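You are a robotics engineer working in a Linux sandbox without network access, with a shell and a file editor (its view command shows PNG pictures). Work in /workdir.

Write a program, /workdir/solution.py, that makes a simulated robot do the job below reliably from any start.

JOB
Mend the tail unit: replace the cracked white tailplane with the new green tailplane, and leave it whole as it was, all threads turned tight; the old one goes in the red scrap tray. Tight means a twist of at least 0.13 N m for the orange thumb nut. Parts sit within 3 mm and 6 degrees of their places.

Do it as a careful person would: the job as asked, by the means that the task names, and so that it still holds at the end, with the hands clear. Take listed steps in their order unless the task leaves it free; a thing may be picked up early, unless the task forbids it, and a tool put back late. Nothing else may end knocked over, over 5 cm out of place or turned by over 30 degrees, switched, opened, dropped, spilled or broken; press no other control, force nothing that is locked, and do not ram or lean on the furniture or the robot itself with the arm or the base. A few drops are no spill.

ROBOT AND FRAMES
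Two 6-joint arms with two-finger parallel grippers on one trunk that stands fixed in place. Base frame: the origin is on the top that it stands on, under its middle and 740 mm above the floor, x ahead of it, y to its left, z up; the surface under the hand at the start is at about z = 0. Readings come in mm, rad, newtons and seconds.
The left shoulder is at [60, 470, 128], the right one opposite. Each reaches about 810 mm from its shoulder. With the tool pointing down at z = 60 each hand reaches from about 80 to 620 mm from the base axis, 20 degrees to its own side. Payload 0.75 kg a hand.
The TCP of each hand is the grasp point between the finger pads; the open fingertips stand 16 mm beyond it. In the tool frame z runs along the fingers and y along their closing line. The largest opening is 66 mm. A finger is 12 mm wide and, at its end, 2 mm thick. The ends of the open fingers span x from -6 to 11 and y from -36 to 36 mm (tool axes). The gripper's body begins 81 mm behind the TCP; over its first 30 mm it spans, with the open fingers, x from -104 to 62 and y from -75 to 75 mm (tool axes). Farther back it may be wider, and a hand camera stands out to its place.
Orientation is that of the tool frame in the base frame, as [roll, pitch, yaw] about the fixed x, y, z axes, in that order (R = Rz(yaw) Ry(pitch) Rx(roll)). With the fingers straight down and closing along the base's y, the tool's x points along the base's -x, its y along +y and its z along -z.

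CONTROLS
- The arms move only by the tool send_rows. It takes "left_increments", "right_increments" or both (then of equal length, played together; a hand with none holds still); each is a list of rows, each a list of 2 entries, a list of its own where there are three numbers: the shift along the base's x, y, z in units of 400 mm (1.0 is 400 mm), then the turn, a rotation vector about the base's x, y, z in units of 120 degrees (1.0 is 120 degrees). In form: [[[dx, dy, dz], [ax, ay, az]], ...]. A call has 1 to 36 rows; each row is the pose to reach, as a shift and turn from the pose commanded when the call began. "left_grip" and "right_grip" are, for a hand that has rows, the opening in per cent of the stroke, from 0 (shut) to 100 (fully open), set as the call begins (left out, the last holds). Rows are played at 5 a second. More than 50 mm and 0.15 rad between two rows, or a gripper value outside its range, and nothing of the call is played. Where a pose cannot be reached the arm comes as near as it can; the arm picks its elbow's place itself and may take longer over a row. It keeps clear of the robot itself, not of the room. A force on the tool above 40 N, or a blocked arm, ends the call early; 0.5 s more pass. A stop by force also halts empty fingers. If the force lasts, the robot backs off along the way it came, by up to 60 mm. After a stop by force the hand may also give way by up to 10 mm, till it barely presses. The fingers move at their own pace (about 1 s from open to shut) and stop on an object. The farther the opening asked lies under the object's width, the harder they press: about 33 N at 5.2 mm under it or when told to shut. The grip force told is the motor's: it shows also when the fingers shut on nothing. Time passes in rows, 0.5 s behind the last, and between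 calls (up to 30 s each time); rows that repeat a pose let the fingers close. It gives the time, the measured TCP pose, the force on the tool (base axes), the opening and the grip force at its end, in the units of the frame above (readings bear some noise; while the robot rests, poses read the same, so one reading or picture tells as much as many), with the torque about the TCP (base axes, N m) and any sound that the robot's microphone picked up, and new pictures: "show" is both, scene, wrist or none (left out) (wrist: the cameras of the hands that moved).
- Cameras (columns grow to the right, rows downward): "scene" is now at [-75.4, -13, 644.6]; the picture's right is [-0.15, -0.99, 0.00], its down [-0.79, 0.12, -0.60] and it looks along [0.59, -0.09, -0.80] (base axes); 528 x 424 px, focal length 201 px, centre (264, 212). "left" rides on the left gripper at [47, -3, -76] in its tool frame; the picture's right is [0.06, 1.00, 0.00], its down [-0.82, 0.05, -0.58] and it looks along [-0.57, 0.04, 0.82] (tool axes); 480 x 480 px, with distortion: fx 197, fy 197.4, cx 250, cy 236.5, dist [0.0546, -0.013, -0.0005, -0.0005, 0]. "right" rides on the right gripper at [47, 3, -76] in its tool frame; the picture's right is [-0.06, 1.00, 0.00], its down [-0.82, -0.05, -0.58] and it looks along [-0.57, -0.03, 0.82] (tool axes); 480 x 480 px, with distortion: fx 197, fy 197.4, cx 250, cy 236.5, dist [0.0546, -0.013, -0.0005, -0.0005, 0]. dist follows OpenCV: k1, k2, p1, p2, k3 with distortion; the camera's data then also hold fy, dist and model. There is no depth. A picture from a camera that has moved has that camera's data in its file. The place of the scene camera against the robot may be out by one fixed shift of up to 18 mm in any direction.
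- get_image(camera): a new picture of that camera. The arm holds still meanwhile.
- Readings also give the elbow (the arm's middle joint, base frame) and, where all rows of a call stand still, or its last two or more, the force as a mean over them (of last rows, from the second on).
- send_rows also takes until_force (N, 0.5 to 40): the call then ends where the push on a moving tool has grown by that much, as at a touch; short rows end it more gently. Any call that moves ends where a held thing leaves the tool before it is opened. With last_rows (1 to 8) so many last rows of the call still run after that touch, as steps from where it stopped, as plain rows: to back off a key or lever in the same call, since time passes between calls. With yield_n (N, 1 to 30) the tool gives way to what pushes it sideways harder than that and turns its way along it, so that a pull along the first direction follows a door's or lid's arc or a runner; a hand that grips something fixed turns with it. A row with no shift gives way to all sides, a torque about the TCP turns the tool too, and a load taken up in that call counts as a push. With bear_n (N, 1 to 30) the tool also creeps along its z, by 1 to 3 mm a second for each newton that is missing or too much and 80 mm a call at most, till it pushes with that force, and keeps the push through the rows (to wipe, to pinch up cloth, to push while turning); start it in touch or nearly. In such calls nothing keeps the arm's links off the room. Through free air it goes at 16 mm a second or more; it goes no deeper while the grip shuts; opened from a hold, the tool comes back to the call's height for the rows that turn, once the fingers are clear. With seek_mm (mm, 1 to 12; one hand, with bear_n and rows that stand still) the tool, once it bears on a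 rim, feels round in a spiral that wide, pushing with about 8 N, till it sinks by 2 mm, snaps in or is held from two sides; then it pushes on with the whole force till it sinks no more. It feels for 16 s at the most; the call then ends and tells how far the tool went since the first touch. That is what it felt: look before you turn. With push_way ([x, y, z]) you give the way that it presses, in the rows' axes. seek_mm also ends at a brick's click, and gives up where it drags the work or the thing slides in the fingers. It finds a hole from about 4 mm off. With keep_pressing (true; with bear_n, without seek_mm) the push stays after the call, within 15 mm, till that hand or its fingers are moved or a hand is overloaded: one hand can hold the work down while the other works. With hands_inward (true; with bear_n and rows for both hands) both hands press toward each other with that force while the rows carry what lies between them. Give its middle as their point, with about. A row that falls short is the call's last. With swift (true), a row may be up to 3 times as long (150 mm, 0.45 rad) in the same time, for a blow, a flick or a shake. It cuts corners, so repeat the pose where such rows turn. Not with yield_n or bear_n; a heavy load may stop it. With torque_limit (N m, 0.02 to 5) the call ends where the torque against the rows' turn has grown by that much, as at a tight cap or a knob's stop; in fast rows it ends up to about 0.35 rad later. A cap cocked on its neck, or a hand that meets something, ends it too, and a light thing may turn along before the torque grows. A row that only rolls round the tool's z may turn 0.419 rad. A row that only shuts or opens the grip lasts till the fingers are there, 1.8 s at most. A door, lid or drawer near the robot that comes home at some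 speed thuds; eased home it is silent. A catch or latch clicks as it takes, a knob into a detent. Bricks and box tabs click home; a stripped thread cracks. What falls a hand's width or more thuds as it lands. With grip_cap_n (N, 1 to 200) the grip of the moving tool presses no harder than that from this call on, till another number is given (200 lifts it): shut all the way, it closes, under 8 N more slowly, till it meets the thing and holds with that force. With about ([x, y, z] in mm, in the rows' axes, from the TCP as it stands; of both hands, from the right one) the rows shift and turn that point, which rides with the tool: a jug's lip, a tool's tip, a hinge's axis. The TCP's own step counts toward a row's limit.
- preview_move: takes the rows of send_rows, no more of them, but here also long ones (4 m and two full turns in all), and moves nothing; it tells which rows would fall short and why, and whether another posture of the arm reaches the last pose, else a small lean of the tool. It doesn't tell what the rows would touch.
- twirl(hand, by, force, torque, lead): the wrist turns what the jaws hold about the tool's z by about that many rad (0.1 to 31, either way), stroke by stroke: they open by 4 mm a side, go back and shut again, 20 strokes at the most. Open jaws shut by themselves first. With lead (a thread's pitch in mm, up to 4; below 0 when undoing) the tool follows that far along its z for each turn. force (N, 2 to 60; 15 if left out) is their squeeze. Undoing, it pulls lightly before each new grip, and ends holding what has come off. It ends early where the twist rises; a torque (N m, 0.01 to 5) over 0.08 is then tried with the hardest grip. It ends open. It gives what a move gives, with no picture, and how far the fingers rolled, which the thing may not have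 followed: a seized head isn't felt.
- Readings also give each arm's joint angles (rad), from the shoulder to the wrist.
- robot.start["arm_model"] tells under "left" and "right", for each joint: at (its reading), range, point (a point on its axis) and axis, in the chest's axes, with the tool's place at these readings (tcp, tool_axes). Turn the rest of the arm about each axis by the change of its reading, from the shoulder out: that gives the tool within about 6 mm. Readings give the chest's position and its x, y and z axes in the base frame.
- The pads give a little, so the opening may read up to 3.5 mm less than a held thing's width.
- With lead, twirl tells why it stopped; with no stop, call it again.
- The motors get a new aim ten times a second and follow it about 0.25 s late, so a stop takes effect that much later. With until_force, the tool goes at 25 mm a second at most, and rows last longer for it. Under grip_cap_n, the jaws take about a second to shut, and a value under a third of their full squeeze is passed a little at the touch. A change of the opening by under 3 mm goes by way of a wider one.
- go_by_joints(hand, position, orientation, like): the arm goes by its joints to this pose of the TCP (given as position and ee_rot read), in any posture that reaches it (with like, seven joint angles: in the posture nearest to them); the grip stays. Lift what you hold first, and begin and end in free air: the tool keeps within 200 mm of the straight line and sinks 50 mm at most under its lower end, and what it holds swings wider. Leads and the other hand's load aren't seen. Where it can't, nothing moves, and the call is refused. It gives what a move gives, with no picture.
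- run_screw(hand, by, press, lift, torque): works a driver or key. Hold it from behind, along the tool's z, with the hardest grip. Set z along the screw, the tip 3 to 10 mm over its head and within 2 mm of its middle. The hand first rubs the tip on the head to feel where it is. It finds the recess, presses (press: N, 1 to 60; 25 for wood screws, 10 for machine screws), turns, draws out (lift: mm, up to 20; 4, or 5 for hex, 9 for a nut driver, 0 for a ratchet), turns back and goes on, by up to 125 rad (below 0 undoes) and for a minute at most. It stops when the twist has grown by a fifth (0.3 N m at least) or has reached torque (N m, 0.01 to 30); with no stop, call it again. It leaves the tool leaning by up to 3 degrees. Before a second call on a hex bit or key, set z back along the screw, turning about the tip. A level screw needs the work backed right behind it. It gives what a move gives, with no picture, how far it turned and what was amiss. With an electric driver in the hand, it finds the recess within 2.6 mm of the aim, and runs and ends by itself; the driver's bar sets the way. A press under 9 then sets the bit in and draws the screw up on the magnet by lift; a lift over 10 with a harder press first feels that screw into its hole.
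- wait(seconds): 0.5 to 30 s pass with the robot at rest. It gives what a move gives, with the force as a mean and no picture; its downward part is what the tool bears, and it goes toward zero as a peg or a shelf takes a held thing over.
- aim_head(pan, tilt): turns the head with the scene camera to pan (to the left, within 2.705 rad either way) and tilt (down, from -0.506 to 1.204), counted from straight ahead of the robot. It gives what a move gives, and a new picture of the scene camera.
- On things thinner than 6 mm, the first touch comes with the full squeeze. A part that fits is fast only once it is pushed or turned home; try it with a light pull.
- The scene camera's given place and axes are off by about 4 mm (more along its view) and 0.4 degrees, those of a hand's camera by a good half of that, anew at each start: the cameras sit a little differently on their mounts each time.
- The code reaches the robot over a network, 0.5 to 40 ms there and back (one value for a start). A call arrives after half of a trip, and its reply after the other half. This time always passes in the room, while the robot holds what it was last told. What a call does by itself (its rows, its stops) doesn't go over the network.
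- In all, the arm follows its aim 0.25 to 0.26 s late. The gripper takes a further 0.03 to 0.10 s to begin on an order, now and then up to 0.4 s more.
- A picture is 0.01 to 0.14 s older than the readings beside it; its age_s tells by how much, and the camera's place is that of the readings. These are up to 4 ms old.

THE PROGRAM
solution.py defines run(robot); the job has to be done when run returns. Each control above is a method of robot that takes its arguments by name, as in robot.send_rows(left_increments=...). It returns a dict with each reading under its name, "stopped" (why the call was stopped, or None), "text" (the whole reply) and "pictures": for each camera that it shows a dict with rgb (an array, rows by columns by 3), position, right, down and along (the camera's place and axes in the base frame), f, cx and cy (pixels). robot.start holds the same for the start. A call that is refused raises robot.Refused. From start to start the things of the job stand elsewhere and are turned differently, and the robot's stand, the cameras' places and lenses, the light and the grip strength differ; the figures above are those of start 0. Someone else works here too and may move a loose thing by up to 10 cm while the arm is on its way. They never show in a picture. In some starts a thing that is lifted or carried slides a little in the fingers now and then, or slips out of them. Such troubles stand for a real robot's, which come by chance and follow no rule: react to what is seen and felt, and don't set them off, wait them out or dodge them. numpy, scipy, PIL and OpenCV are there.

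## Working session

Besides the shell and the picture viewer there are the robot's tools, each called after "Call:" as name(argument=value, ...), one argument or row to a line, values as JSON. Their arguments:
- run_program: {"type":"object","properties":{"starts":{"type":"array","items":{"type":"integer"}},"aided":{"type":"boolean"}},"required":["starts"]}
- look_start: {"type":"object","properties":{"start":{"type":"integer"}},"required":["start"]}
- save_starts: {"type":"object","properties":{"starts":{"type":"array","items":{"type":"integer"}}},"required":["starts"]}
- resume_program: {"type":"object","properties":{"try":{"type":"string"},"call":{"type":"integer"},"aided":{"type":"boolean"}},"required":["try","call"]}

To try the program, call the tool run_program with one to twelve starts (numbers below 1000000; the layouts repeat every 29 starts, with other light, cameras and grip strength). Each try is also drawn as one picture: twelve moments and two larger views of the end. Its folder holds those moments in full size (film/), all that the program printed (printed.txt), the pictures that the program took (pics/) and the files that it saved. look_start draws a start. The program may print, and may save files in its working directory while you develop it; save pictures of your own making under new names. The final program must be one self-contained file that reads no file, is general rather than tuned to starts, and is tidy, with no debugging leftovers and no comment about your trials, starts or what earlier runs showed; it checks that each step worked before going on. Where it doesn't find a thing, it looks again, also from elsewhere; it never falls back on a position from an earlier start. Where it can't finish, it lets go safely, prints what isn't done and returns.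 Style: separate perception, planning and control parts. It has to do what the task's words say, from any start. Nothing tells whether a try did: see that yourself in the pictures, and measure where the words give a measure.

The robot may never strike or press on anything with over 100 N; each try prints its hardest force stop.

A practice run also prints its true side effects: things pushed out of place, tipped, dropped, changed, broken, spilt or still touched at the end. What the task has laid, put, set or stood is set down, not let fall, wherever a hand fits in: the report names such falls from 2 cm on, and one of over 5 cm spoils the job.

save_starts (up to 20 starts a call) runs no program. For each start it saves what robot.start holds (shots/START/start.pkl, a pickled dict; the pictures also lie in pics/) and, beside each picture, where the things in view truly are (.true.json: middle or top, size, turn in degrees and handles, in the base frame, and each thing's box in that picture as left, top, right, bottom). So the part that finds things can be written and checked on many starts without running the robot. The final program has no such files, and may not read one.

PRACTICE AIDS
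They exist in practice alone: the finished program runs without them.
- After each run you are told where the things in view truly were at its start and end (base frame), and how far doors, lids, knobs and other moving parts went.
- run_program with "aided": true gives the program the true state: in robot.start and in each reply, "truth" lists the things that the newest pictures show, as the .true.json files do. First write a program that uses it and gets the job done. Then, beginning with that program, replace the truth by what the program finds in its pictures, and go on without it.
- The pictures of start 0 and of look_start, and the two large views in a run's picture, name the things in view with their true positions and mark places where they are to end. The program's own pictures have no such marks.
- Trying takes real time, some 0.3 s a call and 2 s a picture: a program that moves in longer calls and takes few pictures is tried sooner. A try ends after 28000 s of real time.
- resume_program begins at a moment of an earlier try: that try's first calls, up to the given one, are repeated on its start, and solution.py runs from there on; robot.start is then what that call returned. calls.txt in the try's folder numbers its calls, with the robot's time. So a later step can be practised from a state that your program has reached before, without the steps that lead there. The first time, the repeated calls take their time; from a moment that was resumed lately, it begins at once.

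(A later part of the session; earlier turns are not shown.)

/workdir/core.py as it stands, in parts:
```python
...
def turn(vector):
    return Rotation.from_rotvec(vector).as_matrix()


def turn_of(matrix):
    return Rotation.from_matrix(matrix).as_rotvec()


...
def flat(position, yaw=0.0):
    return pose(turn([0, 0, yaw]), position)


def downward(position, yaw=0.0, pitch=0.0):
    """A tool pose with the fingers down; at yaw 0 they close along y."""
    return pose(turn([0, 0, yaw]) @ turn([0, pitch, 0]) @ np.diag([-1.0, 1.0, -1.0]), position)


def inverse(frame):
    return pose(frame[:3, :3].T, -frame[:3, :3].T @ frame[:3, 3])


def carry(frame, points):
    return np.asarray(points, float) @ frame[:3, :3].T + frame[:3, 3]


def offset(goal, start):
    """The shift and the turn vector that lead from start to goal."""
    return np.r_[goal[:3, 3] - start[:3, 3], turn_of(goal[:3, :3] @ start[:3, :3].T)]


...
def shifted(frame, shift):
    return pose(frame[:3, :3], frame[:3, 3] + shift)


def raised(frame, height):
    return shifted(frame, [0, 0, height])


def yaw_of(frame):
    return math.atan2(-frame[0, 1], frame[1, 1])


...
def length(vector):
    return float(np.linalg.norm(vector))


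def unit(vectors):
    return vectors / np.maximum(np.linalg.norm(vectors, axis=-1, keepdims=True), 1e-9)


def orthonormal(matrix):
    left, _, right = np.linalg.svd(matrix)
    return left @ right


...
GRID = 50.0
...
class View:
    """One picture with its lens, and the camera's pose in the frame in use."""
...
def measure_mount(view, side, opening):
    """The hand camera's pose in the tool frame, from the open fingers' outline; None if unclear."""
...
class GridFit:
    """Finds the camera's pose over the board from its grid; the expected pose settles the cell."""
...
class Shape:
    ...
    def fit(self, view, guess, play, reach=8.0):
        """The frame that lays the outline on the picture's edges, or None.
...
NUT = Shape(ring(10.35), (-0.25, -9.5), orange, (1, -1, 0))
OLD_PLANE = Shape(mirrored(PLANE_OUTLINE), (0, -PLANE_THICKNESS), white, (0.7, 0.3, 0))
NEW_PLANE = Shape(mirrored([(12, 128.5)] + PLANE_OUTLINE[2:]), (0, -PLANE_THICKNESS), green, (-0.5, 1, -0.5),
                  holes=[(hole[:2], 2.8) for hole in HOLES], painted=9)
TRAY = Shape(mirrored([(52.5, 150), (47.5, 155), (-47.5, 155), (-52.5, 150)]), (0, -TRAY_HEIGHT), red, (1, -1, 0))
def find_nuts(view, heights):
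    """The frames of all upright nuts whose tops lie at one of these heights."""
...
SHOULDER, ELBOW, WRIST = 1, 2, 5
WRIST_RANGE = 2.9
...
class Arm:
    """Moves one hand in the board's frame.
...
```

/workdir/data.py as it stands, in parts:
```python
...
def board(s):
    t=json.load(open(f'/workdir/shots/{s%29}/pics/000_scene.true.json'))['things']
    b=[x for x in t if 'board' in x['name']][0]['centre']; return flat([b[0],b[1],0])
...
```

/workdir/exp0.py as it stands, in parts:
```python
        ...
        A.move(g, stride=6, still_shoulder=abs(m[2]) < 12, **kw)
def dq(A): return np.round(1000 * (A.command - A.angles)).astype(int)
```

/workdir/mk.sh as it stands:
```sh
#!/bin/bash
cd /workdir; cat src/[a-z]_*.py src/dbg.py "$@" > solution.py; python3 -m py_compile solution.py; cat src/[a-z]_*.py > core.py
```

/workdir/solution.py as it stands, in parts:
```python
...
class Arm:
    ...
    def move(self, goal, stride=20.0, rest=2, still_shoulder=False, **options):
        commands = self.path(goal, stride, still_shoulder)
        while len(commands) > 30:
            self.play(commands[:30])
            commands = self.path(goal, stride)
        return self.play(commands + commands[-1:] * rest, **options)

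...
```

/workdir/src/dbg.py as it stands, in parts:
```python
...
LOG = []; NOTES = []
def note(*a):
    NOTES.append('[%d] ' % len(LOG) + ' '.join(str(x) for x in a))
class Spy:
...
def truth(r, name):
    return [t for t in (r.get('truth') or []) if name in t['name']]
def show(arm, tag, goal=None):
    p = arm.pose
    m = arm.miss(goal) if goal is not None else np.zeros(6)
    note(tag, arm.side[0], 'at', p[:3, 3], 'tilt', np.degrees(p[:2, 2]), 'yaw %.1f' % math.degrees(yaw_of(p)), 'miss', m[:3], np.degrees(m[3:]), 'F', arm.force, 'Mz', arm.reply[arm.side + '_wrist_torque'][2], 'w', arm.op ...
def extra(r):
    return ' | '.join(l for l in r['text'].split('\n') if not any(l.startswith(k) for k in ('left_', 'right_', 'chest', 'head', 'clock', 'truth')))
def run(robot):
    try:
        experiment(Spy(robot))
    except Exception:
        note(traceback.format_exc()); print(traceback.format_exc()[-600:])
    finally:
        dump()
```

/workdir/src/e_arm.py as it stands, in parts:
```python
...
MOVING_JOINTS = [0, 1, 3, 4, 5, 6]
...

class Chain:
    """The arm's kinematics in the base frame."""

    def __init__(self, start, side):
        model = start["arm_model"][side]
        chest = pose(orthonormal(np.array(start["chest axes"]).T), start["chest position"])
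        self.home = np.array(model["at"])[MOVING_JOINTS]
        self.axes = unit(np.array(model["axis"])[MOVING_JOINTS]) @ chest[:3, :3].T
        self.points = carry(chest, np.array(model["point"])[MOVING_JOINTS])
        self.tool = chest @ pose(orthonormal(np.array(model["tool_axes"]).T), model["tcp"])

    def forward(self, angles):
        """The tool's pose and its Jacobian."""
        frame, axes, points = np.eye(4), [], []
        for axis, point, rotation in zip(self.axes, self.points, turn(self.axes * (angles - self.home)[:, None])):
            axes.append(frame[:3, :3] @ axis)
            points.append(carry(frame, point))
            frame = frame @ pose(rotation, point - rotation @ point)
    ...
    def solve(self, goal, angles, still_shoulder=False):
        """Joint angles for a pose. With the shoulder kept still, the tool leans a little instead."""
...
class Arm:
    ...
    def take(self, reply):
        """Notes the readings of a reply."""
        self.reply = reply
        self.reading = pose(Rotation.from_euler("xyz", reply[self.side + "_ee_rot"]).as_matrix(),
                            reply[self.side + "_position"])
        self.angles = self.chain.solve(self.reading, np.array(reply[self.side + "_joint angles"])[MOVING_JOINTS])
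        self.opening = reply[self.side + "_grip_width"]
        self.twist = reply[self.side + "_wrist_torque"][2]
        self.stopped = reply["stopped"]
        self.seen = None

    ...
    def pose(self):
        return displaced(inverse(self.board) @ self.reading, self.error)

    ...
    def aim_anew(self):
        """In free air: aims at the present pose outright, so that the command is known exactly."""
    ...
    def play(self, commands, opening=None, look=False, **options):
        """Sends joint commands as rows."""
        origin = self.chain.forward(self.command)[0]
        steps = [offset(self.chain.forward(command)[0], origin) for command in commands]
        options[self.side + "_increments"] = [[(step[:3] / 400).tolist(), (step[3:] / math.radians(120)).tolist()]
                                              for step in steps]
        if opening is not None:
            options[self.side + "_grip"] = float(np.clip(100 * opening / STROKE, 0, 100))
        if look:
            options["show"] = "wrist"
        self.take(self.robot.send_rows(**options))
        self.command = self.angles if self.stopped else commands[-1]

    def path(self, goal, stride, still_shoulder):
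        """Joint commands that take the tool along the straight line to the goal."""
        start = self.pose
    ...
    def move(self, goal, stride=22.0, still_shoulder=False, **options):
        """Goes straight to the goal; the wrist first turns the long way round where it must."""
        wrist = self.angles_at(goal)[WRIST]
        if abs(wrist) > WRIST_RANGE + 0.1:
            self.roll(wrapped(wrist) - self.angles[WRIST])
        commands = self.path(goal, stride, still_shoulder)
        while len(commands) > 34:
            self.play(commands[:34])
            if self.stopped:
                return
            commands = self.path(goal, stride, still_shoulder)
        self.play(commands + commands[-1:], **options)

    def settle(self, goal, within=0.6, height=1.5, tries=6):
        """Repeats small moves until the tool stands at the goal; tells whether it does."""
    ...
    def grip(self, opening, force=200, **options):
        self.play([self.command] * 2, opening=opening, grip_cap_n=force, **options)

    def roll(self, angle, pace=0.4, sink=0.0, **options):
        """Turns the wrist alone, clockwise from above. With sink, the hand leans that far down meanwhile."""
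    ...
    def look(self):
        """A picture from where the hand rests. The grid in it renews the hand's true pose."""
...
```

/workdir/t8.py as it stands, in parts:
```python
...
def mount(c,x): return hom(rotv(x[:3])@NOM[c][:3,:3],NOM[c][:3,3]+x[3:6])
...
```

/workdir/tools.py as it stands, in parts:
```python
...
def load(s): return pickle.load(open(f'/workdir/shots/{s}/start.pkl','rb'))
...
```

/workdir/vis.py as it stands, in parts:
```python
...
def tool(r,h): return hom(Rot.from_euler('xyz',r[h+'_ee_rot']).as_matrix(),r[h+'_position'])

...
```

View /workdir/start0/pics/000_scene.png

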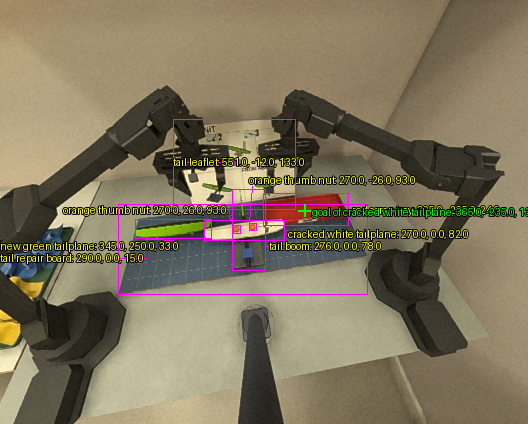

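View /workdir/start0/pics/000_right.png

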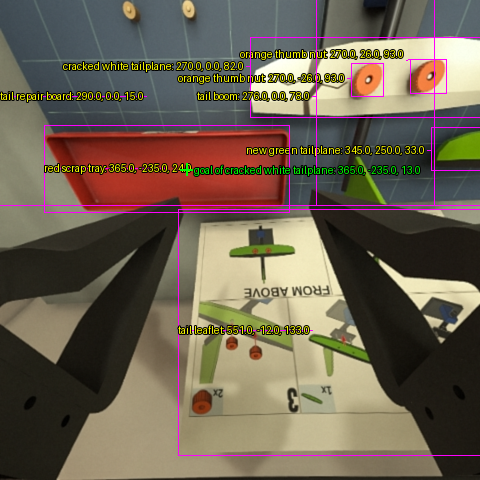

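View /workdir/start0/pics/000_left.png

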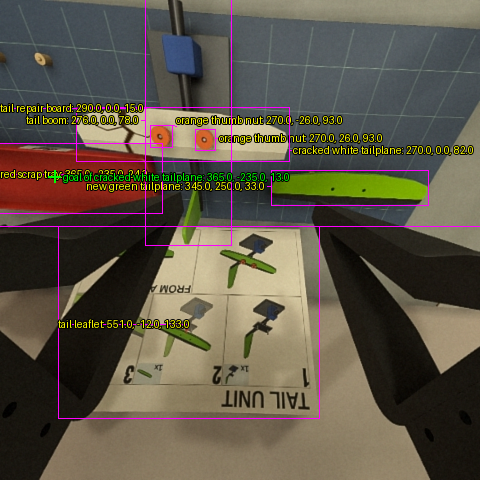

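```bash
cd /workdir && cat > t23.py <<'EOF'
from data import *
import itertools
for s in range(40):
    st=load(s); B=board(s); out=[]
    mid=(np.array(st['left_position'])+st['right_position'])/2
    for c in ('left','right'):
        G=flat([mid[0],mid[1],0])
        v=View(st['pictures'][c]); v.pose=inverse(G)@v.pose; e=v.pose; f=GridFit(v).solve()
        if f is None: out.append('nogrid'); continue
        v.pose=f; n=find_nuts(v,[100.])
        pr=[(a[:2,3]+b[:2,3])/2 for a,b in itertools.combinations(n,2) if abs(length(a[:2,3]-b[:2,3])-52)<3]
        if not pr: out.append('nuts %d'%len(n)); continue
        m=pr[0]-[-20,0]; cell=50*np.round(m/50)
        bb=G[:2,3]+cell+(e[:2,3]-f[:2,3])
        out.append('%s %s'%(m-cell,bb-B[:2,3]))
    print(s,B[:2,3],np.round(st['left_position']),np.round(st['right_position']),out)
EOF
python3 t23.py
```

```text
0 [290.   0.] [276.  89. 287.] [ 328. -133.  243.] ['[-0.13 -1.16] [4.63 3.87]', '[-0.03 -0.69] [0.4  1.24]']
1 [290.   0.] [273.  99. 293.] [ 331. -125.  243.] ['[-0.05 -1.14] [ 1.31 -4.14]', '[-0.07 -0.48] [  7.42 -10.54]']
2 [240.   0.] [321. 152. 270.] [277. -86. 281.] ['nuts 0', '[-0.11 -0.66] [ 5.02 -0.37]']
3 [340. -50.] [347.  72. 242.] [ 290. -204.  294.] ['[-0.25 -0.72] [6.43 2.54]', '[-0.08 -0.54] [-5.54  3.38]']
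4 [340.  50.] [302. 186. 266.] [345. -81. 243.] ['[-0.02 -0.87] [0.89 0.42]', '[-0.07 -0.23] [ 1.73 -4.89]']
5 [290.   0.] [324. 143. 244.] [ 329. -131.  243.] ['[-0.41 -0.41] [4.39 2.8 ]', '[-0.13 -0.57] [4.99 0.36]']
6 [340.  50.] [292. 200. 288.] [343. -90. 243.] ['[-0.12 -1.1 ] [-0.89  3.24]', '[-0.23 -0.39] [-1.51 -3.53]']
7 [340. -50.] [278.  83. 289.] [ 304. -182.  244.] ['[-0.17 -0.85] [-0.71  4.56]', '[-0.24 -0.27] [-1.22 -2.85]']
8 [290.   0.] [316. 162. 244.] [ 333. -120.  244.] ['[-0.64 -0.28] [5.34 5.19]', '[-0.2  -0.76] [-1.81  0.88]']
9 [240.   0.] [336. 113. 243.] [ 335. -115.  243.] ['nuts 0', 'nuts 0']
10 [340. -50.] [340.  98. 242.] [ 316. -161.  244.] ['[-0.33 -0.45] [-1.04  0.93]', '[-0.2  -0.38] [ 7.75 -3.68]']
11 [290.   0.] [318. 155. 243.] [278. -84. 293.] ['[-0.24 -0.5 ] [2.05 0.44]', '[ 0.04 -0.45] [ 5.19 -5.21]']
12 [290.   0.] [325. 141. 243.] [ 329. -133.  243.] ['[-0.33 -0.4 ] [-3.88  5.09]', '[-0.12 -0.73] [-0.61  6.88]']
13 [290.  50.] [344. 238. 244.] [340. -99. 243.] ['nuts 1', 'nuts 1']
14 [290.   0.] [334. 119. 243.] [ 313. -165.  244.] ['[-0.25 -0.6 ] [5.63 0.76]', 'nuts 1']
15 [290.   0.] [320. 151. 243.] [ 321. -151.  244.] ['[-0.42 -0.41] [ 0.25 -6.37]', '[-0.19 -0.65] [-2.39 -0.9 ]']
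16 [240.   0.] [332. 126. 266.] [ 330. -128.  244.] ['nuts 0', 'nuts 0']
17 [290.   0.] [337. 110. 242.] [ 318. -156.  243.] ['[-0.26 -0.63] [-4.51 -0.06]', '[-0.16 -0.65] [1.19 7.44]']
18 [290.   0.] [315. 163. 276.] [ 326. -139.  244.] ['[ 0.1  -0.66] [0.4  1.29]', '[-0.07 -0.57] [1.27 0.93]']
19 [290.   0.] [337. 112. 243.] [ 328. -135.  243.] ['[-0.13 -0.74] [ 0.05 -3.07]', '[-0.02 -0.56] [ 0.56 -3.27]']
20 [340.  50.] [310. 172. 244.] [346. -75. 242.] ['[-0.17 -0.66] [ 1.29 -1.25]', '[-0.42 -0.46] [-8.94  3.89]']
21 [290.   0.] [335. 116. 243.] [ 273. -100.  289.] ['[ 0.   -0.65] [0.69 2.23]', '[ 0.   -0.44] [10.98  2.08]']
22 [340.  50.] [300. 190. 305.] [349. -61. 243.] ['[-0.12 -1.02] [2.76 5.43]', '[-0.17 -0.42] [-3.69  6.98]']
23 [340. -50.] [349.  66. 242.] [ 379. -264.  244.] ['[-0.24 -0.74] [-3.49 -6.74]', 'nuts 1']
24 [290.   0.] [319. 155. 243.] [ 330. -128.  242.] ['[-0.52 -0.35] [-5.95 -3.15]', '[-0.04 -0.51] [  3.97 -10.96]']
25 [290.   0.] [328. 133. 244.] [ 338. -106.  243.] ['[-0.41 -0.37] [-4.3  -4.59]', '[-0.03 -0.33] [0.87 2.23]']
26 [340.  50.] [289. 206. 282.] [343. -89. 242.] ['[-0.09 -0.99] [-3.9   1.32]', '[ 0.18 -0.48] [-1.53 -5.61]']
27 [290.   0.] [326. 138. 243.] [ 336. -112.  243.] ['[-0.02 -0.52] [1.56 7.44]', '[-0.17 -0.69] [-3.89  3.64]']
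28 [340.   0.] [333. 121. 243.] [ 330. -130.  244.] ['[-0.3  -0.53] [-1.08  3.27]', '[-0.04 -0.41] [-3.41  3.6 ]']
29 [290.   0.] [322. 147. 243.] [ 327. -136.  243.] ['[-0.47 -0.33] [0.23 3.54]', '[-0.02 -0.57] [-2.8   3.77]']
30 [290.   0.] [313. 166. 243.] [ 324. -141.  244.] ['[-0.21 -0.38] [-1.91 -3.14]', 'nuts 1']
31 [240.   0.] [311. 171. 244.] [ 318. -157.  266.] ['nuts 1', 'nuts 0']
32 [340. -50.] [339. 102. 243.] [ 310. -170.  243.] ['[-0.32 -0.48] [-2.03  0.8 ]', '[-0.22 -0.44] [-4.52  4.9 ]']
33 [340.  50.] [289. 206. 298.] [ 339. -104.  244.] ['[-0.28 -0.95] [1.52 1.63]', '[-0.12 -0.46] [ 2.43 -2.05]']
34 [290.   0.] [310. 172. 245.] [ 321. -149.  244.] ['[-0.2  -0.54] [6.91 5.64]', '[-0.15 -0.64] [ 2.35 -1.32]']
35 [340.  50.] [286. 209. 290.] [ 334. -117.  243.] ['[-0.14 -0.81] [-8.09  1.34]', '[-0.02 -0.61] [-5.17 -2.67]']
36 [340. -50.] [344.  85. 242.] [ 316. -159.  273.] ['[-0.13 -0.48] [-0.06  5.84]', '[-0.08 -0.69] [-1.64 -4.11]']
37 [290.   0.] [312. 169. 244.] [ 271. -105.  285.] ['[-0.44 -0.33] [6.4  5.76]', '[ 0.06 -0.33] [-6.65  1.93]']
38 [240.   0.] [316. 159. 244.] [ 318. -157.  244.] ['nuts 0', 'nuts 0']
39 [340. -50.] [347.  73. 242.] [ 292. -201.  309.] ['[-0.32 -0.63] [-2.85  0.2 ]', '[ 0.18 -0.62] [ 7.32 -0.48]']
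```

```bash
cd /workdir && python3 - <<'EOF'
import re
s=open('src/dbg.py').read()
s=s.replace("'F', arm.force,","'F', arm.reply[arm.side + '_force'],")
s=s.replace("def run(robot):\n    try:\n        experiment(Spy(robot))","def run(robot):\n    try:\n        experiment(Spy(robot))")
s+='''def dq(A): return np.round(1000 * (A.command - A.angles)).astype(int)
def tru(A, *names):
    b = [t for t in LOG[0][2].get('truth') or [] if 'board' in t['name']]
    b = np.r_[b[0]['centre'][:2], 0] if b else np.zeros(3)
    return [(t['name'].split()[-1][:4], (np.array(t['centre']) - b).tolist(), t['yaw'], t['tilt']) for n in names for t in truth(A.reply, n) if 'centre' in t]
def fr(F):
    return None if F is None else '%s %s' % (F[:3, 3], np.degrees(turn_of(F[:3, :3])))
'''
open('src/dbg.py','w').write(s)
EOF
cat > exp6.py <<'EOF'
import itertools
NUT_TOP = 100.0
CLEAR = 175.0
def anchor(arm):
    for place in [None, (-70, 130), (-140, 130), (40, 130)]:
        if place:
            arm.move(downward([place[0], place[1] * (1 if arm.side == 'left' else -1), 240]))
        view = arm.look()
        nuts = find_nuts(view, [NUT_TOP]) if view.located else []
        for a, b in itertools.combinations(nuts, 2):
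            if abs(length(a[:2, 3] - b[:2, 3]) - 52) < 3:
                middle = (a[:3, 3] + b[:3, 3]) / 2
                cell = np.r_[GRID * np.round((middle[:2] - [-20, 0]) / GRID), 0]
                arm.board = shifted(arm.board, cell); arm.seen = None
                return sorted([shifted(a, -cell), shifted(b, -cell)], key=lambda f: f[1, 3])
def travel(arm, goal, **kw):
    height = max(CLEAR, goal[2, 3])
    if arm.pose[2, 3] < height - 10: arm.move(raised(arm.pose, height - arm.pose[2, 3]))
    arm.move(raised(goal, height - goal[2, 3]), **(kw if goal[2, 3] >= height else {}))
    if goal[2, 3] < height: arm.move(goal, **kw)
def refit(arm, nut, tag, play=0):
    v = arm.look(); f = NUT.fit(v, nut, [5, 5, play, 0, 0, 0]); g = NUT.fit(v, nut, [5, 5, 5, 0, 0, 0])
    note('   ', tag, v.located, fr(f), 'free', None if g is None else g[:3, 3], tru(arm, 'nut', 'boom'))
    return nut if f is None else f
def unscrew(arm, nut):
    travel(arm, downward(nut[:3, 3] + [0, 0, 75]), opening=34)
    arm.roll(WRIST_RANGE - arm.angles[WRIST], look=True); nut = refit(arm, nut, 'far')
    arm.move(downward(nut[:3, 3] + [0, 0, 25], yaw_of(arm.pose)), look=True); nut = refit(arm, nut, 'near'); show(arm, 'near')
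    for stroke in range(8):
        goal = downward(nut[:3, 3] + [0, 0, 3.2], yaw_of(arm.pose))
        n0 = len(LOG); ok = arm.settle(goal, within=1.0); show(arm, 'settled %s %d' % (ok, len(LOG) - n0), goal)
        arm.grip(0, 20); w = arm.opening
        arm.roll(-WRIST_RANGE - arm.angles[WRIST]); show(arm, 'rolled w0 %.1f' % w, goal)
        nut = raised(nut, min(0.68, 104.8 - nut[2, 3]))
        if stroke < 7:
            arm.roll(WRIST_RANGE - arm.angles[WRIST], opening=34, look=True); nut = refit(arm, nut, 'back')
    arm.move(raised(arm.pose, 14), stride=5, look=True); v = arm.look(); show(arm, 'lifted')
    held = NUT.fit(v, arm.pose @ pose(np.diag([-1., 1, -1]), [0, 0, 2.5]), [3, 3, 3, 0, 0, 0])
    note('held', None if held is None else (inverse(arm.pose) @ held)[:3, 3], tru(arm, 'nut', 'white', 'boom'))
def park(arm, spot):
    travel(arm, downward([spot[0], spot[1], CLEAR]), look=True); arm.look()
    arm.move(downward([spot[0], spot[1], 45]), look=True); arm.look()
    g = downward([spot[0], spot[1], 25.0]); arm.move(g, stride=5, look=True); arm.look(); show(arm, 'down', g)
    arm.grip(34, look=True); nut = refit(arm, flat([spot[0], spot[1], 23]), 'parked')
    arm.move(raised(arm.pose, 40), stride=10, look=True); return refit(arm, nut, 'parked')
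def leaning(position, sign, lean):
    return pose(turn([-sign * lean, 0, 0]) @ downward([0, 0, 0], -sign * math.pi / 2)[:3, :3], position)
def start(robot):
    arms = {s: Arm(robot, s) for s in ('left', 'right')}
    guess = flat(np.r_[(arms['left'].reading + arms['right'].reading)[:2, 3] / 2, 0])
    for s, a in arms.items():
        m = measure_mount(View(robot.start['pictures'][s]), s, a.opening)
        if m is not None: a.mount = m
        a.board = guess; a.aim_anew(); nuts = anchor(a); a.look(); guess = a.board
        note(s, 'board', a.board[:2, 3], 'err', a.error, [fr(n) for n in nuts])
    return arms, nuts
def home(arm): travel(arm, downward([20, 280 if arm.side == 'left' else -280, 230]))
def experiment(robot):
    arms, nuts = start(robot); L, R = arms['left'], arms['right']
    home(L); home(R); used = {'left': 0, 'right': 0}
    for nut in nuts:
        arm = min(arms.values(), key=lambda a: length((carry(a.board, nut[:3, 3]) - a.chain.points[SHOULDER])[:2]))
        unscrew(arm, nut)
        park(arm, (-35, (200 + 60 * used[arm.side]) * (1 if arm.side == 'left' else -1))); used[arm.side] += 1
        home(arm)
    note('STATE', {s: (a.board.tolist(), a.mount.tolist(), a.error.tolist()) for s, a in arms.items()})
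    plane = flat([-20, 0, 86])
    travel(R, leaning([-20, -50, CLEAR], -1, 0.25), look=True, opening=66); v = R.look(); show(R, 'over')
    plane = OLD_PLANE.fit(v, plane, [10, 10, 0, 0, 0, 0.1]); note('plane', v.located, fr(plane), tru(R, 'white', 'boom'))
    R.move(plane @ leaning([0, -50, 35], -1, 0.25), look=True); v = R.look()
    plane = OLD_PLANE.fit(v, plane, [10, 1, 0, 0, 0, 0.1]); note('plane', v.located, fr(plane), tru(R, 'white', 'boom'))
    g = plane @ leaning([0, -50, 5], -1, 0.25); R.move(g, stride=8); R.settle(g, 1.0); R.look(); show(R, 'at', g)
    R.grip(0, 30, look=True); R.look(); show(R, 'gripped', g); g = R.pose
    for k in range(3):
        g = raised(g, 10); R.move(g, stride=3, look=True); R.look(); show(R, 'lift', g); note(tru(R, 'white', 'boom'))
    g = raised(g, 50); R.move(g, look=True); R.look()
    travel(R, leaning([75, -285, CLEAR], -1, 0.25), look=True); v = R.look(); show(R, 'over tray')
    R.move(leaning([75, -285, 60], -1, 0.25), look=True); v = R.look(); note('tray', fr(TRAY.fit(v, flat([75, -235, 39]), [10, 10, 0, 0, 0, 0.1])), tru(R, 'white', 'tray'))
    g = leaning([75, -285, 29], -1, 0.25); R.move(g, stride=6, look=True); R.look(); show(R, 'in tray', g); note(tru(R, 'white', 'tray'))
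    R.grip(60, look=True); R.look(); show(R, 'released', g); note(tru(R, 'white', 'tray'))
    R.move(raised(R.pose, 60), stride=10, look=True); R.look(); home(R)
    for z in (175, 140, 120):
        travel(L, leaning([-20, 45, z], 1, 0.25), look=True) if z == 175 else L.move(leaning([-20, 45, z], 1, 0.25), look=True)
        L.look(); show(L, 'studs')
    L.move(downward([-20, 26, 140]), look=True); L.look(); L.move(downward([-20, 26, 120]), look=True); L.look()
    travel(L, leaning([55, 295, CLEAR], 1, 0.25), look=True); v = L.look()
    plane = NEW_PLANE.fit(v, flat([55, 250, 36]), [10, 10, 0, 0, 0, 0.1]); note('green', v.located, fr(plane), tru(L, 'green'))
    L.move(plane @ leaning([0, 45, 40], 1, 0.25), look=True); v = L.look()
    plane = NEW_PLANE.fit(v, plane, [10, 10, 0, 0, 0, 0.1]); note('green', v.located, fr(plane), tru(L, 'green'))
EOF
./mk.sh exp6.py
```

```text
(no output)
```

Call:
run_program(
  starts=[0,4],
  aided=true,
)

```text
start 0: the program ran to its end; ended at 53 s after 26 calls; force stops 0; side effects: none; picture: runs/012_start0/film.png
truly, at the start (base frame, mm): new green tailplane middle [345.0, 250.0, 33.0], turned -90.0 degrees; orange thumb nut middle [270.0, 26.0, 93.0], turned -90.0 degrees; orange thumb nut middle [270.0, -26.0, 93.0], turned -90.0 degrees; cracked white tailplane middle [270.0, 0.0, 82.0], turned -90.0 degrees; tail scrap top [365.0, -235.0, 13.0], turned -90.0 degrees; red scrap tray middle [365.0, -235.0, 24.0], turned -90.0 degrees; tail boom middle [276.0, 0.0, 78.0], turned -90.0 degrees; tail repair board middle [290.0, 0.0, 15.0], turned -90.0 degrees; tail leaflet middle [551.0, -12.0, 133.0], turned -88.0 degrees
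truly, at the end (base frame, mm): new green tailplane middle [345.0, 250.0, 33.0], turned -90.0 degrees; orange thumb nut middle [307.0, 8.0, 93.0], turned -121.0 degrees; orange thumb nut middle [281.0, -37.0, 93.0], turned -142.0 degrees; cracked white tailplane middle [294.0, -14.0, 82.0], turned -121.0 degrees; tail scrap top [365.0, -235.0, 13.0], turned -90.0 degrees; tail boom middle [299.0, -18.0, 78.0], turned -121.0 degrees; tail repair board middle [290.0, 0.0, 15.0], turned -90.0 degrees; red scrap tray middle [365.0, -235.0, 24.0], turned -90.0 degrees; tail leaflet middle [551.0, -12.0, 133.0], turned -88.0 degrees
^^^^^^^^^^^^^^^^^^^
  File "solution.py", line 639, in move
    self.play(commands + commands[-1:], **options)
    ~~~~~~~~~^^^^^^^^^^^^^^^^^^^^^^^^^^^^^^^^^^^^^
  File "solution.py", line 610, in play
    self.take(self.robot.send_rows(**options))
              ~~~~~~~~~~~~~~~~~~~~^^^^^^^^^^^
  File "solution.py", line 689, in g
    r = f(**kw)
           ~~~~~~~~~~~~^^
Refused: row 1 steps farther than a row can; nothing moved

start 4: the program ran to its end; ended at 396 s after 169 calls; force stops 0; side effects: none; picture: runs/012_start4/film.png
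truly, at the start (base frame, mm): new green tailplane middle [395.0, 300.0, 33.0], turned -90.0 degrees; orange thumb nut middle [320.0, 76.0, 93.0], turned -90.0 degrees; orange thumb nut middle [320.0, 24.0, 93.0], turned -90.0 degrees; cracked white tailplane middle [320.0, 50.0, 82.0], turned -90.0 degrees; tail scrap top [415.0, -185.0, 13.0], turned -90.0 degrees; tail boom middle [326.0, 50.0, 78.0], turned -90.0 degrees; red scrap tray middle [415.0, -185.0, 24.0], turned -90.0 degrees; tail repair board middle [340.0, 50.0, 15.0], turned -90.0 degrees; tail leaflet middle [599.0, 86.0, 133.0], turned -90.0 degrees
truly, at the end (base frame, mm): new green tailplane middle [395.0, 300.0, 33.0], turned -90.0 degrees; orange thumb nut middle [369.0, 57.0, 93.0], turned -128.0 degrees; orange thumb nut middle [337.0, 16.0, 93.0], turned -159.0 degrees; cracked white tailplane middle [353.0, 36.0, 82.0], turned -128.0 degrees; tail scrap top [415.0, -185.0, 13.0], turned -90.0 degrees; tail boom middle [358.0, 32.0, 78.0], turned -128.0 degrees; tail repair board middle [340.0, 50.0, 15.0], turned -90.0 degrees; red scrap tray middle [415.0, -185.0, 24.0], turned -90.0 degrees; tail leaflet middle [599.0, 86.0, 133.0], turned -90.0 degrees
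Traceback (most recent call last):
  File "solution.py", line 705, in run
    experiment(Spy(robot))
    ~~~~~~~~~~^^^^^^^^^^^^
  File "solution.py", line 786, in experiment
    R.move(plane @ leaning([0, -50, 35], -1, 0.25), look=True); v = R.look()
           ~~~~~~^~~~~~~~~~~~~~~~~~~~~~~~~~~~~~~~~
ValueError: matmul: Input operand 0 does not have enough dimensions (has 0, gufunc core with signature (n?,k),(k,m?)->(n?,m?) requires 1)
```

```bash
cd /workdir && cut -c1-330 runs/012_start0/notes.txt | head -20; echo; cut -c1-330 runs/012_start4/notes.txt | head -30
```

```text
[3] left board [302.35  28.15] err [ 8.43 21.86 -1.72 -0.03 -0.   -0.01] ['[-20.19 -27.06 100.  ] [-0.  0. -0.]', '[-20.03  24.96 100.  ] [-0. -0. -0.]']
[5] right board [302.35  28.15] err [11.15 26.38  0.8   0.01  0.02  0.03] ['[-20.08 -26.58 100.  ] [-0. -0.  0.]', '[-20.07  25.16 100.  ] [ 0. -0.  0.]']
[9]     far True [-20.2  -26.12 100.  ] [ 0.  0. -0.] free [-20.25 -25.84  99.13] [('nut', [-20.0, 26.0, 93.0], -90.0, 0), ('nut', [-20.0, -26.0, 93.0], -90.0, 0), ('boom', [-14.0, 0.0, 78.0], -90.0, 0)]
[10]     near True [-20.16 -26.45 100.  ] [ 0. -0.  0.] free [-20.01 -27.15 101.6 ] [('nut', [-20.0, 26.0, 93.0], -90.0, 0), ('nut', [-20.0, -26.0, 93.0], -90.0, 0), ('boom', [-14.0, 0.0, 78.0], -90.0, 0)]
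[10] near l at [-20.02 -26.66 126.82] tilt [-0.03 -0.06] yaw 98.7 miss [0. 0. 0.] [0. 0. 0.] F [4.4, -10.3, 1.2] Mz 0.0 w 33.9 None t 16.2
[13] settled True 3 l at [-20.32 -26.36 103.42] tilt [-0.03 -0.06] yaw 98.7 miss [ 0.16 -0.09 -0.22] [ 0.06 -0.03 -0.  ] F [3.1, -6.1, 3.0] Mz 0.01 w 33.9 None t 20.2
[15] rolled w0 19.9 l at [-10.02 -19.46 103.32] tilt [0.64 0.75] yaw -105.3 miss [-10.14  -6.99  -0.12] [   0.65    1.21 -156.03] F [0.3, -1.4, -0.3] Mz 0.03 w 0.0 stopped in row 12 (left hand): the held thing left the tool; the commanded pose is now the measured one t 24.6
[16]     back True None free None [('nut', [17.0, 8.0, 93.0], -121.0, 0), ('nut', [-9.0, -37.0, 93.0], -142.0, 0), ('boom', [9.0, -18.0, 78.0], -121.0, 0)]
[22] settled False 6 l at [-20.64 -28.78 126.09] tilt [-0.79  0.28] yaw 102.5 miss [  0.47   2.33 -22.21] [-0.29 -0.79 -1.55] F [3.4, -7.3, 1.6] Mz 0.03 w 33.9 None t 39.9
[24] rolled w0 0.0 l at [-21.24 -28.78 143.09] tilt [-2.03  0.24] yaw 128.3 miss [  1.07   2.33 -39.21] [ -0.72  -1.94 -27.25] F [-3.8, 10.8, -2.6] Mz 0.02 w 0.0 None t 45.8
[25]     back True None free None [('nut', [17.0, 8.0, 93.0], -121.0, 0), ('nut', [-9.0, -37.0, 93.0], -142.0, 0), ('boom', [9.0, -18.0, 78.0], -121.0, 0)]
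[26] Traceback (most recent call last):
  File "solution.py", line 705, in run
    experiment(Spy(robot))
    ~~~~~~~~~~^^^^^^^^^^^^
  File "solution.py", line 779, in experiment
    unscrew(arm, nut)
    ~~~~~~~^^^^^^^^^^
  File "solution.py", line 747, in unscrew
    n0 = len(LOG); ok = arm.settle(goal, within=1.0); show(arm, 'settled %s %d' % (ok, len(LOG) - n0), goal)

[3] left board [323.25  52.7 ] err [-19.75   0.84  -0.35  -0.04   0.03   0.04] ['[-20.05 -26.81 100.  ] [ 0.  0. -0.]', '[-19.86  25.12 100.  ] [-0. -0. -0.]']
[5] right board [323.25  52.7 ] err [-19.04   5.59  -0.31   0.01  -0.02  -0.01] ['[-20.   -25.95 100.  ] [0. 0. 0.]', '[-20.14  25.46 100.  ] [ 0. -0.  0.]']
[10]     far True [-19.98 -26.15 100.  ] [ 0. -0.  0.] free [-19.95 -26.23 100.26] [('nut', [-20.0, 26.0, 93.0], -90.0, 0), ('nut', [-20.0, -26.0, 93.0], -90.0, 0), ('boom', [-14.0, 0.0, 78.0], -90.0, 0)]
[11]     near True [-20.02 -26.46 100.  ] [ 0. -0. -0.] free [-19.89 -26.88 100.96] [('nut', [-20.0, 26.0, 93.0], -90.0, 0), ('nut', [-20.0, -26.0, 93.0], -90.0, 0), ('boom', [-14.0, 0.0, 78.0], -90.0, 0)]
[11] near l at [-19.7  -26.66 124.61] tilt [0.11 0.19] yaw 108.6 miss [0. 0. 0.] [0. 0. 0.] F [0.4, -2.0, 2.4] Mz -0.03 w 34.1 None t 16.5
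[12] settled True 1 l at [-20.1  -26.56 102.81] tilt [0.02 0.11] yaw 108.7 miss [0.08 0.1  0.39] [-0.11  0.02 -0.12] F [0.5, -1.0, 1.9] Mz -0.01 w 34.1 None t 18.5
[14] rolled w0 18.9 l at [-11.3  -19.36 103.41] tilt [0.19 0.72] yaw -79.0 miss [-8.72 -7.1  -0.21] [   0.22    1.1  -172.37] F [1.5, -1.7, 0.5] Mz 0.02 w 0.0 stopped in row 12 (left hand): the held thing left the tool; the commanded pose is now the measured one t 23.0
[15]     back True None free None [('nut', [29.0, 7.0, 93.0], -128.0, 0), ('nut', [-3.0, -34.0, 93.0], -159.0, 0), ('boom', [18.0, -18.0, 78.0], -128.0, 0)]
[21] settled False 6 l at [-20.23 -30.26 127.63] tilt [-0.28  0.13] yaw 109.2 miss [  0.21   3.8  -23.75] [-0.13 -0.28 -0.28] F [2.7, -4.8, 2.4] Mz 0.01 w 34.1 None t 37.9
[23] rolled w0 0.0 l at [-20.33 -31.16 146.53] tilt [-1.07  0.18] yaw 136.3 miss [  0.31   4.7  -42.65] [ -0.43  -1.01 -27.38] F [-4.4, 7.3, -2.5] Mz 0.0 w 0.0 None t 43.9
[24]     back True None free None [('nut', [29.0, 7.0, 93.0], -128.0, 0), ('nut', [-3.0, -34.0, 93.0], -159.0, 0), ('boom', [18.0, -18.0, 78.0], -128.0, 0)]
[30] settled False 6 l at [-20.35 -29.7  119.29] tilt [-0.8   0.99] yaw 108.2 miss [  0.33   3.24 -14.73] [-1.   -0.79 -0.5 ] F [4.9, -8.0, 2.1] Mz 0.02 w 34.1 None t 60.0
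[32] rolled w0 0.0 l at [-20.85 -32.3  139.49] tilt [-1.74  0.69] yaw 135.7 miss [  0.83   5.84 -34.93] [ -1.11  -1.53 -28.  ] F [-3.7, 4.8, -1.8] Mz 0.01 w 0.0 None t 65.8
[33]     back True None free None [('nut', [29.0, 7.0, 93.0], -128.0, 0), ('nut', [-3.0, -34.0, 93.0], -159.0, 0), ('boom', [18.0, -18.0, 78.0], -128.0, 0)]
[39] settled False 6 l at [-19.8  -29.92 122.35] tilt [-0.66  0.9 ] yaw 108.3 miss [ -0.22   3.45 -17.11] [-0.91 -0.66 -0.51] F [2.9, -7.1, 1.6] Mz 0.02 w 34.1 None t 82.0
[41] rolled w0 0.0 l at [-21.2  -31.82 141.15] tilt [-1.9   0.65] yaw 136.0 miss [  1.18   5.35 -35.91] [ -1.11  -1.7  -28.18] F [-4.7, 7.5, -1.7] Mz 0.03 w 0.0 None t 87.8
[42]     back True None free None [('nut', [29.0, 7.0, 93.0], -128.0, 0), ('nut', [-3.0, -34.0, 93.0], -159.0, 0), ('boom', [18.0, -18.0, 78.0], -128.0, 0)]
[48] settled False 6 l at [-20.48 -29.28 121.38] tilt [-0.94  1.08] yaw 107.9 miss [  0.45   2.82 -15.46] [-1.08 -0.93 -0.2 ] F [4.9, -7.0, 1.9] Mz 0.02 w 34.1 None t 104.0
[50] rolled w0 0.0 l at [-20.38 -30.78 139.28] tilt [-1.83  0.79] yaw 135.9 miss [  0.35   4.32 -33.36] [ -1.23  -1.6  -28.11] F [-3.8, 7.7, -2.3] Mz -0.02 w 0.0 None t 110.1
[51]     back True None free None [('nut', [29.0, 7.0, 93.0], -128.0, 0), ('nut', [-3.0, -34.0, 93.0], -159.0, 0), ('boom', [18.0, -18.0, 78.0], -128.0, 0)]
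[57] settled False 6 l at [-19.85 -29.18 121.26] tilt [-0.63  1.06] yaw 108.2 miss [ -0.18   2.71 -14.65] [-1.06 -0.62 -0.38] F [4.5, -8.4, 1.9] Mz -0.02 w 34.1 None t 126.1
[59] rolled w0 0.0 l at [-21.25 -31.58 141.16] tilt [-1.79  0.8 ] yaw 135.7 miss [  1.22   5.11 -34.55] [ -1.22  -1.56 -27.89] F [-3.6, 7.7, -2.5] Mz 0.01 w 0.0 None t 132.1
[60]     back True None free None [('nut', [29.0, 7.0, 93.0], -128.0, 0), ('nut', [-3.0, -34.0, 93.0], -159.0, 0), ('boom', [18.0, -18.0, 78.0], -128.0, 0)]
[66] settled False 6 l at [-19.98 -29.56 125.48] tilt [-0.64  1.05] yaw 107.9 miss [ -0.04   3.1  -18.2 ] [-1.06 -0.64 -0.32] F [2.9, -6.1, 1.5] Mz 0.04 w 34.1 None t 147.8
[68] rolled w0 0.0 l at [-21.78 -31.26 142.18] tilt [-1.87  0.54] yaw 135.5 miss [  1.76   4.8  -34.9 ] [ -0.98  -1.7  -27.83] F [-3.7, 6.9, -1.6] Mz -0.02 w 0.0 None t 153.6
[69]     back True None free None [('nut', [29.0, 7.0, 93.0], -128.0, 0), ('nut', [-3.0, -34.0, 93.0], -159.0, 0), ('boom', [18.0, -18.0, 78.0], -128.0, 0)]
[75] settled False 6 l at [-20.92 -28.99 123.41] tilt [-0.93  1.08] yaw 107.8 miss [  0.9    2.53 -15.45] [-1.08 -0.92 -0.09] F [3.6, -7.3, 0.9] Mz 0.05 w 34.1 None t 169.6
[77] rolled w0 0.0 l at [-21.12 -31.29 141.11] tilt [-1.7   0.68] yaw 135.6 miss [  1.1    4.83 -33.15] [ -1.08  -1.5  -27.89] F [-3.3, 6.6, -1.7] Mz 0.0 w 0.0 None t 175.6
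[78] lifted l at [-22.37 -34.55 167.47] tilt [-2.98  1.46] yaw 135.5 miss [0. 0. 0.] [0. 0. 0.] F [-4.8, 9.2, -3.1] Mz 0.03 w 0.0 None t 177.1
[78] held None [('nut', [29.0, 7.0, 93.0], -128.0, 0), ('nut', [-3.0, -34.0, 93.0], -159.0, 0), ('tail', [13.0, -14.0, 82.0], -128.0, 0), ('boom', [18.0, -18.0, 78.0], -128.0, 0)]
```

```bash
cd /workdir && python3 - <<'EOF'
from data import *
st=load(0)
for s in ('left','right'):
    c=Chain(st,s); print(s, c.home); print(c.axes); print(c.tool[:3,2], st['arm_model'][s]['range'])
EOF
cat exp5.py
```

```text
left [1.05 0.34 0.9  0.   1.91 1.05]
[[ 0.    0.   -1.  ]
 [ 0.87  0.49  0.  ]
 [ 0.87  0.49  0.  ]
 [-0.47  0.82 -0.32]
 [ 0.87  0.49 -0.  ]
 [ 0.01 -0.01  1.  ]]
[-0.01  0.01 -1.  ] [[-3.05433, 3.05433], [-1.81514, 1.22173], [0.0, 0.0], [0.03491, 3.10669], [-3.05433, 3.05433], [-1.8326, 2.19911], [-3.05433, 3.05433]]
right [ 0.9   0.26  1.17 -0.    1.72  0.9 ]
[[ 0.    0.    1.  ]
 [-0.78  0.62  0.  ]
 [-0.78  0.62  0.  ]
 [ 0.62  0.78  0.14]
 [-0.78  0.62 -0.  ]
 [-0.01 -0.01 -1.  ]]
[-0.   -0.01 -1.  ] [[-3.05433, 3.05433], [-1.81514, 1.22173], [0.0, 0.0], [0.03491, 3.10669], [-3.05433, 3.05433], [-1.8326, 2.19911], [-3.05433, 3.05433]]
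def experiment(robot):
    L, R = setup(robot)
    L.move(downward([0, 290, 230])); R.take(L.reply)
    rng = np.random.default_rng(3)
    for A, s in ((R, -1), (L, 1)):
        A.take(LOG[-1][2])
        p = robot.preview_move(**{A.side + '_increments': [[[0, 0, 0], [0, 0, 0]], [[1.5, 0, 0], [0, 0, 0]]]}); note(p['text'], {k: v for k, v in p.items() if k != 'text'})
        goal = downward([270, s * 60, 180])
        r = robot.go_by_joints(hand=A.side, position=goal[:3, 3].tolist(), orientation=Rotation.from_matrix(goal[:3, :3]).as_euler('xyz').tolist(), like=list(A.reply[A.side + '_joint angles']))
        A.take(r); note(extra(r)); A.command = A.chain.solve(goal, A.angles); A.lead = np.zeros(6); show(A, 'gbj %s' % dq(A))
        A.roll(2.9 - A.angles[5])
        for d in (-1, 1):
            for i in range(8):
                A.roll(d * 0.72); show(A, 'air %s' % dq(A))
        A.roll(-A.angles[5] + 0.9)
        for y in (60, 110, 160, 250):
            c = np.array([-20 if y < 200 else -60, s * y, 175])
            for i in range(14):
                A.move(downward(c + rng.uniform(-1, 1, 3) * [18, 18, 12]), stride=10)
        A.move(downward([0, s * 290, 230]))
```

```bash
cd /workdir && python3 - <<'EOF'
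s=open('src/e_arm.py').read()
s=s.replace('''class Chain:
    """The arm's kinematics in the base frame."""
''','''class Trouble(Exception):
    """A step did not go as planned."""


class Chain:
    """The arm's kinematics in the base frame. The wrist's angle counts clockwise from above."""
''')
s=s.replace('''        self.home = np.array(model["at"])[MOVING_JOINTS]
        self.axes = unit(np.array(model["axis"])[MOVING_JOINTS]) @ chest[:3, :3].T
        self.points = carry(chest, np.array(model["point"])[MOVING_JOINTS])
        self.tool = chest @ pose(orthonormal(np.array(model["tool_axes"]).T), model["tcp"])
''','''        axes = unit(np.array(model["axis"])[MOVING_JOINTS]) @ chest[:3, :3].T
        self.points = carry(chest, np.array(model["point"])[MOVING_JOINTS])
        self.tool = chest @ pose(orthonormal(np.array(model["tool_axes"]).T), model["tcp"])
        self.signs = np.r_[np.ones(WRIST), np.sign(axes[WRIST] @ self.tool[:3, 2])]
        self.axes = axes * self.signs[:, None]
        self.home = self.angles_of(model["at"])

    def angles_of(self, readings):
        return np.array(readings)[MOVING_JOINTS] * self.signs
''')
s=s.replace('''np.array(reply[self.side + "_joint angles"])[MOVING_JOINTS])''','''self.chain.angles_of(reply[self.side + "_joint angles"]))''')
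s=s.replace('''        origin = self.chain.forward(self.command)[0]
        steps = [offset(self.chain.forward(command)[0], origin) for command in commands]
''','''        origin = self.chain.forward(self.command)[0]
        gap = offset(self.chain.forward(commands[0])[0], origin)
        lead_in = np.linspace(self.command, commands[0], 2 + int(max(length(gap[:3]) / 40, length(gap[3:]) / 0.13)))
        steps = [offset(self.chain.forward(command)[0], origin) for command in list(lead_in[1:-1]) + commands]
''')
s=s.replace('''        self.command = self.angles if self.stopped else commands[-1]
''','''        self.command = self.angles if self.stopped else commands[-1]
        if self.stopped and "torque_limit" not in options:
            raise Trouble(self.stopped)
''')
s=s.replace('''        while len(commands) > 34:
            self.play(commands[:34])
            if self.stopped:
                return
''','''        while len(commands) > 30:
            self.play(commands[:30])
''')
open('src/e_arm.py','w').write(s)
s=open('exp6.py').read()
s=s.replace("arm.board = shifted(arm.board, cell); arm.seen = None","arm.board = shifted(arm.board, cell - arm.error[:3]); arm.error[:3] = 0; arm.seen = None")
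s=s.replace("""        arm.grip(0, 20); w = arm.opening
""","""        arm.grip(0, 20); w = arm.opening
        if stroke == 0: arm.roll(-0.4, pace=0.05); show(arm, 'loosened')
""")
open('exp6.py','w').write(s)
EOF
./mk.sh exp6.py
```

```text
(no output)
```

Call:
run_program(
  starts=[0,4],
  aided=true,
)

```text
start 0: the program ran to its end; ended at 289 s after 108 calls; force stops 0; side effects: none; picture: runs/013_start0/film.png
truly, at the start (base frame, mm): new green tailplane middle [345.0, 250.0, 33.0], turned -90.0 degrees; orange thumb nut middle [270.0, 26.0, 93.0], turned -90.0 degrees; orange thumb nut middle [270.0, -26.0, 93.0], turned -90.0 degrees; cracked white tailplane middle [270.0, 0.0, 82.0], turned -90.0 degrees; tail scrap top [365.0, -235.0, 13.0], turned -90.0 degrees; red scrap tray middle [365.0, -235.0, 24.0], turned -90.0 degrees; tail boom middle [276.0, 0.0, 78.0], turned -90.0 degrees; tail repair board middle [290.0, 0.0, 15.0], turned -90.0 degrees; tail leaflet middle [551.0, -12.0, 133.0], turned -88.0 degrees
truly, at the end (base frame, mm): new green tailplane middle [345.0, 250.0, 33.0], turned -90.0 degrees; orange thumb nut middle [255.0, 200.0, 16.0], turned -60.0 degrees; orange thumb nut middle [256.0, -199.0, 16.0], turned 165.0 degrees; cracked white tailplane middle [365.0, -230.0, 17.0], turned -90.0 degrees; tail scrap top [365.0, -235.0, 13.0], turned -90.0 degrees; red scrap tray middle [365.0, -235.0, 24.0], turned -90.0 degrees; tail repair board middle [290.0, 0.0, 15.0], turned -90.0 degrees; tail boom middle [277.0, 0.0, 78.0], turned -90.0 degrees; tail leaflet middle [551.0, -12.0, 133.0], turned -88.0 degrees; blue cloth middle [334.0, 716.0, 22.0], its own corners [[234.0, 746.0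, 5.0], [270.0, 629.0, 5.0], [424.0, 641.0, 41.0], [359.0, 807.0, 5.0]], 32% lying open

start 4: the program ran to its end; ended at 288 s after 111 calls; force stops 0; side effects: none; picture: runs/013_start4/film.png
truly, at the start (base frame, mm): new green tailplane middle [395.0, 300.0, 33.0], turned -90.0 degrees; orange thumb nut middle [320.0, 76.0, 93.0], turned -90.0 degrees; orange thumb nut middle [320.0, 24.0, 93.0], turned -90.0 degrees; cracked white tailplane middle [320.0, 50.0, 82.0], turned -90.0 degrees; tail scrap top [415.0, -185.0, 13.0], turned -90.0 degrees; tail boom middle [326.0, 50.0, 78.0], turned -90.0 degrees; red scrap tray middle [415.0, -185.0, 24.0], turned -90.0 degrees; tail repair board middle [340.0, 50.0, 15.0], turned -90.0 degrees; tail leaflet middle [599.0, 86.0, 133.0], turned -90.0 degrees
truly, at the end (base frame, mm): new green tailplane middle [395.0, 300.0, 33.0], turned -90.0 degrees; orange thumb nut middle [305.0, 311.0, 16.0], turned -60.0 degrees; orange thumb nut middle [306.0, 251.0, 16.0], turned -74.0 degrees; cracked white tailplane middle [416.0, -183.0, 17.0], turned -90.0 degrees; tail scrap top [415.0, -185.0, 13.0], turned -90.0 degrees; red scrap tray middle [415.0, -185.0, 24.0], turned -90.0 degrees; tail repair board middle [340.0, 50.0, 15.0], turned -90.0 degrees; tail boom middle [329.0, 50.0, 78.0], turned -92.0 degrees; tail leaflet middle [599.0, 86.0, 133.0], turned -90.0 degrees; blue cloth middle [384.0, 766.0, 22.0], its own corners [[284.0, 796.0, 5.0], [320.0, 680.0, 5.0], [474.0, 691.0, 41.0], [409.0, 857.0, 5.0]], 32% lying open
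```

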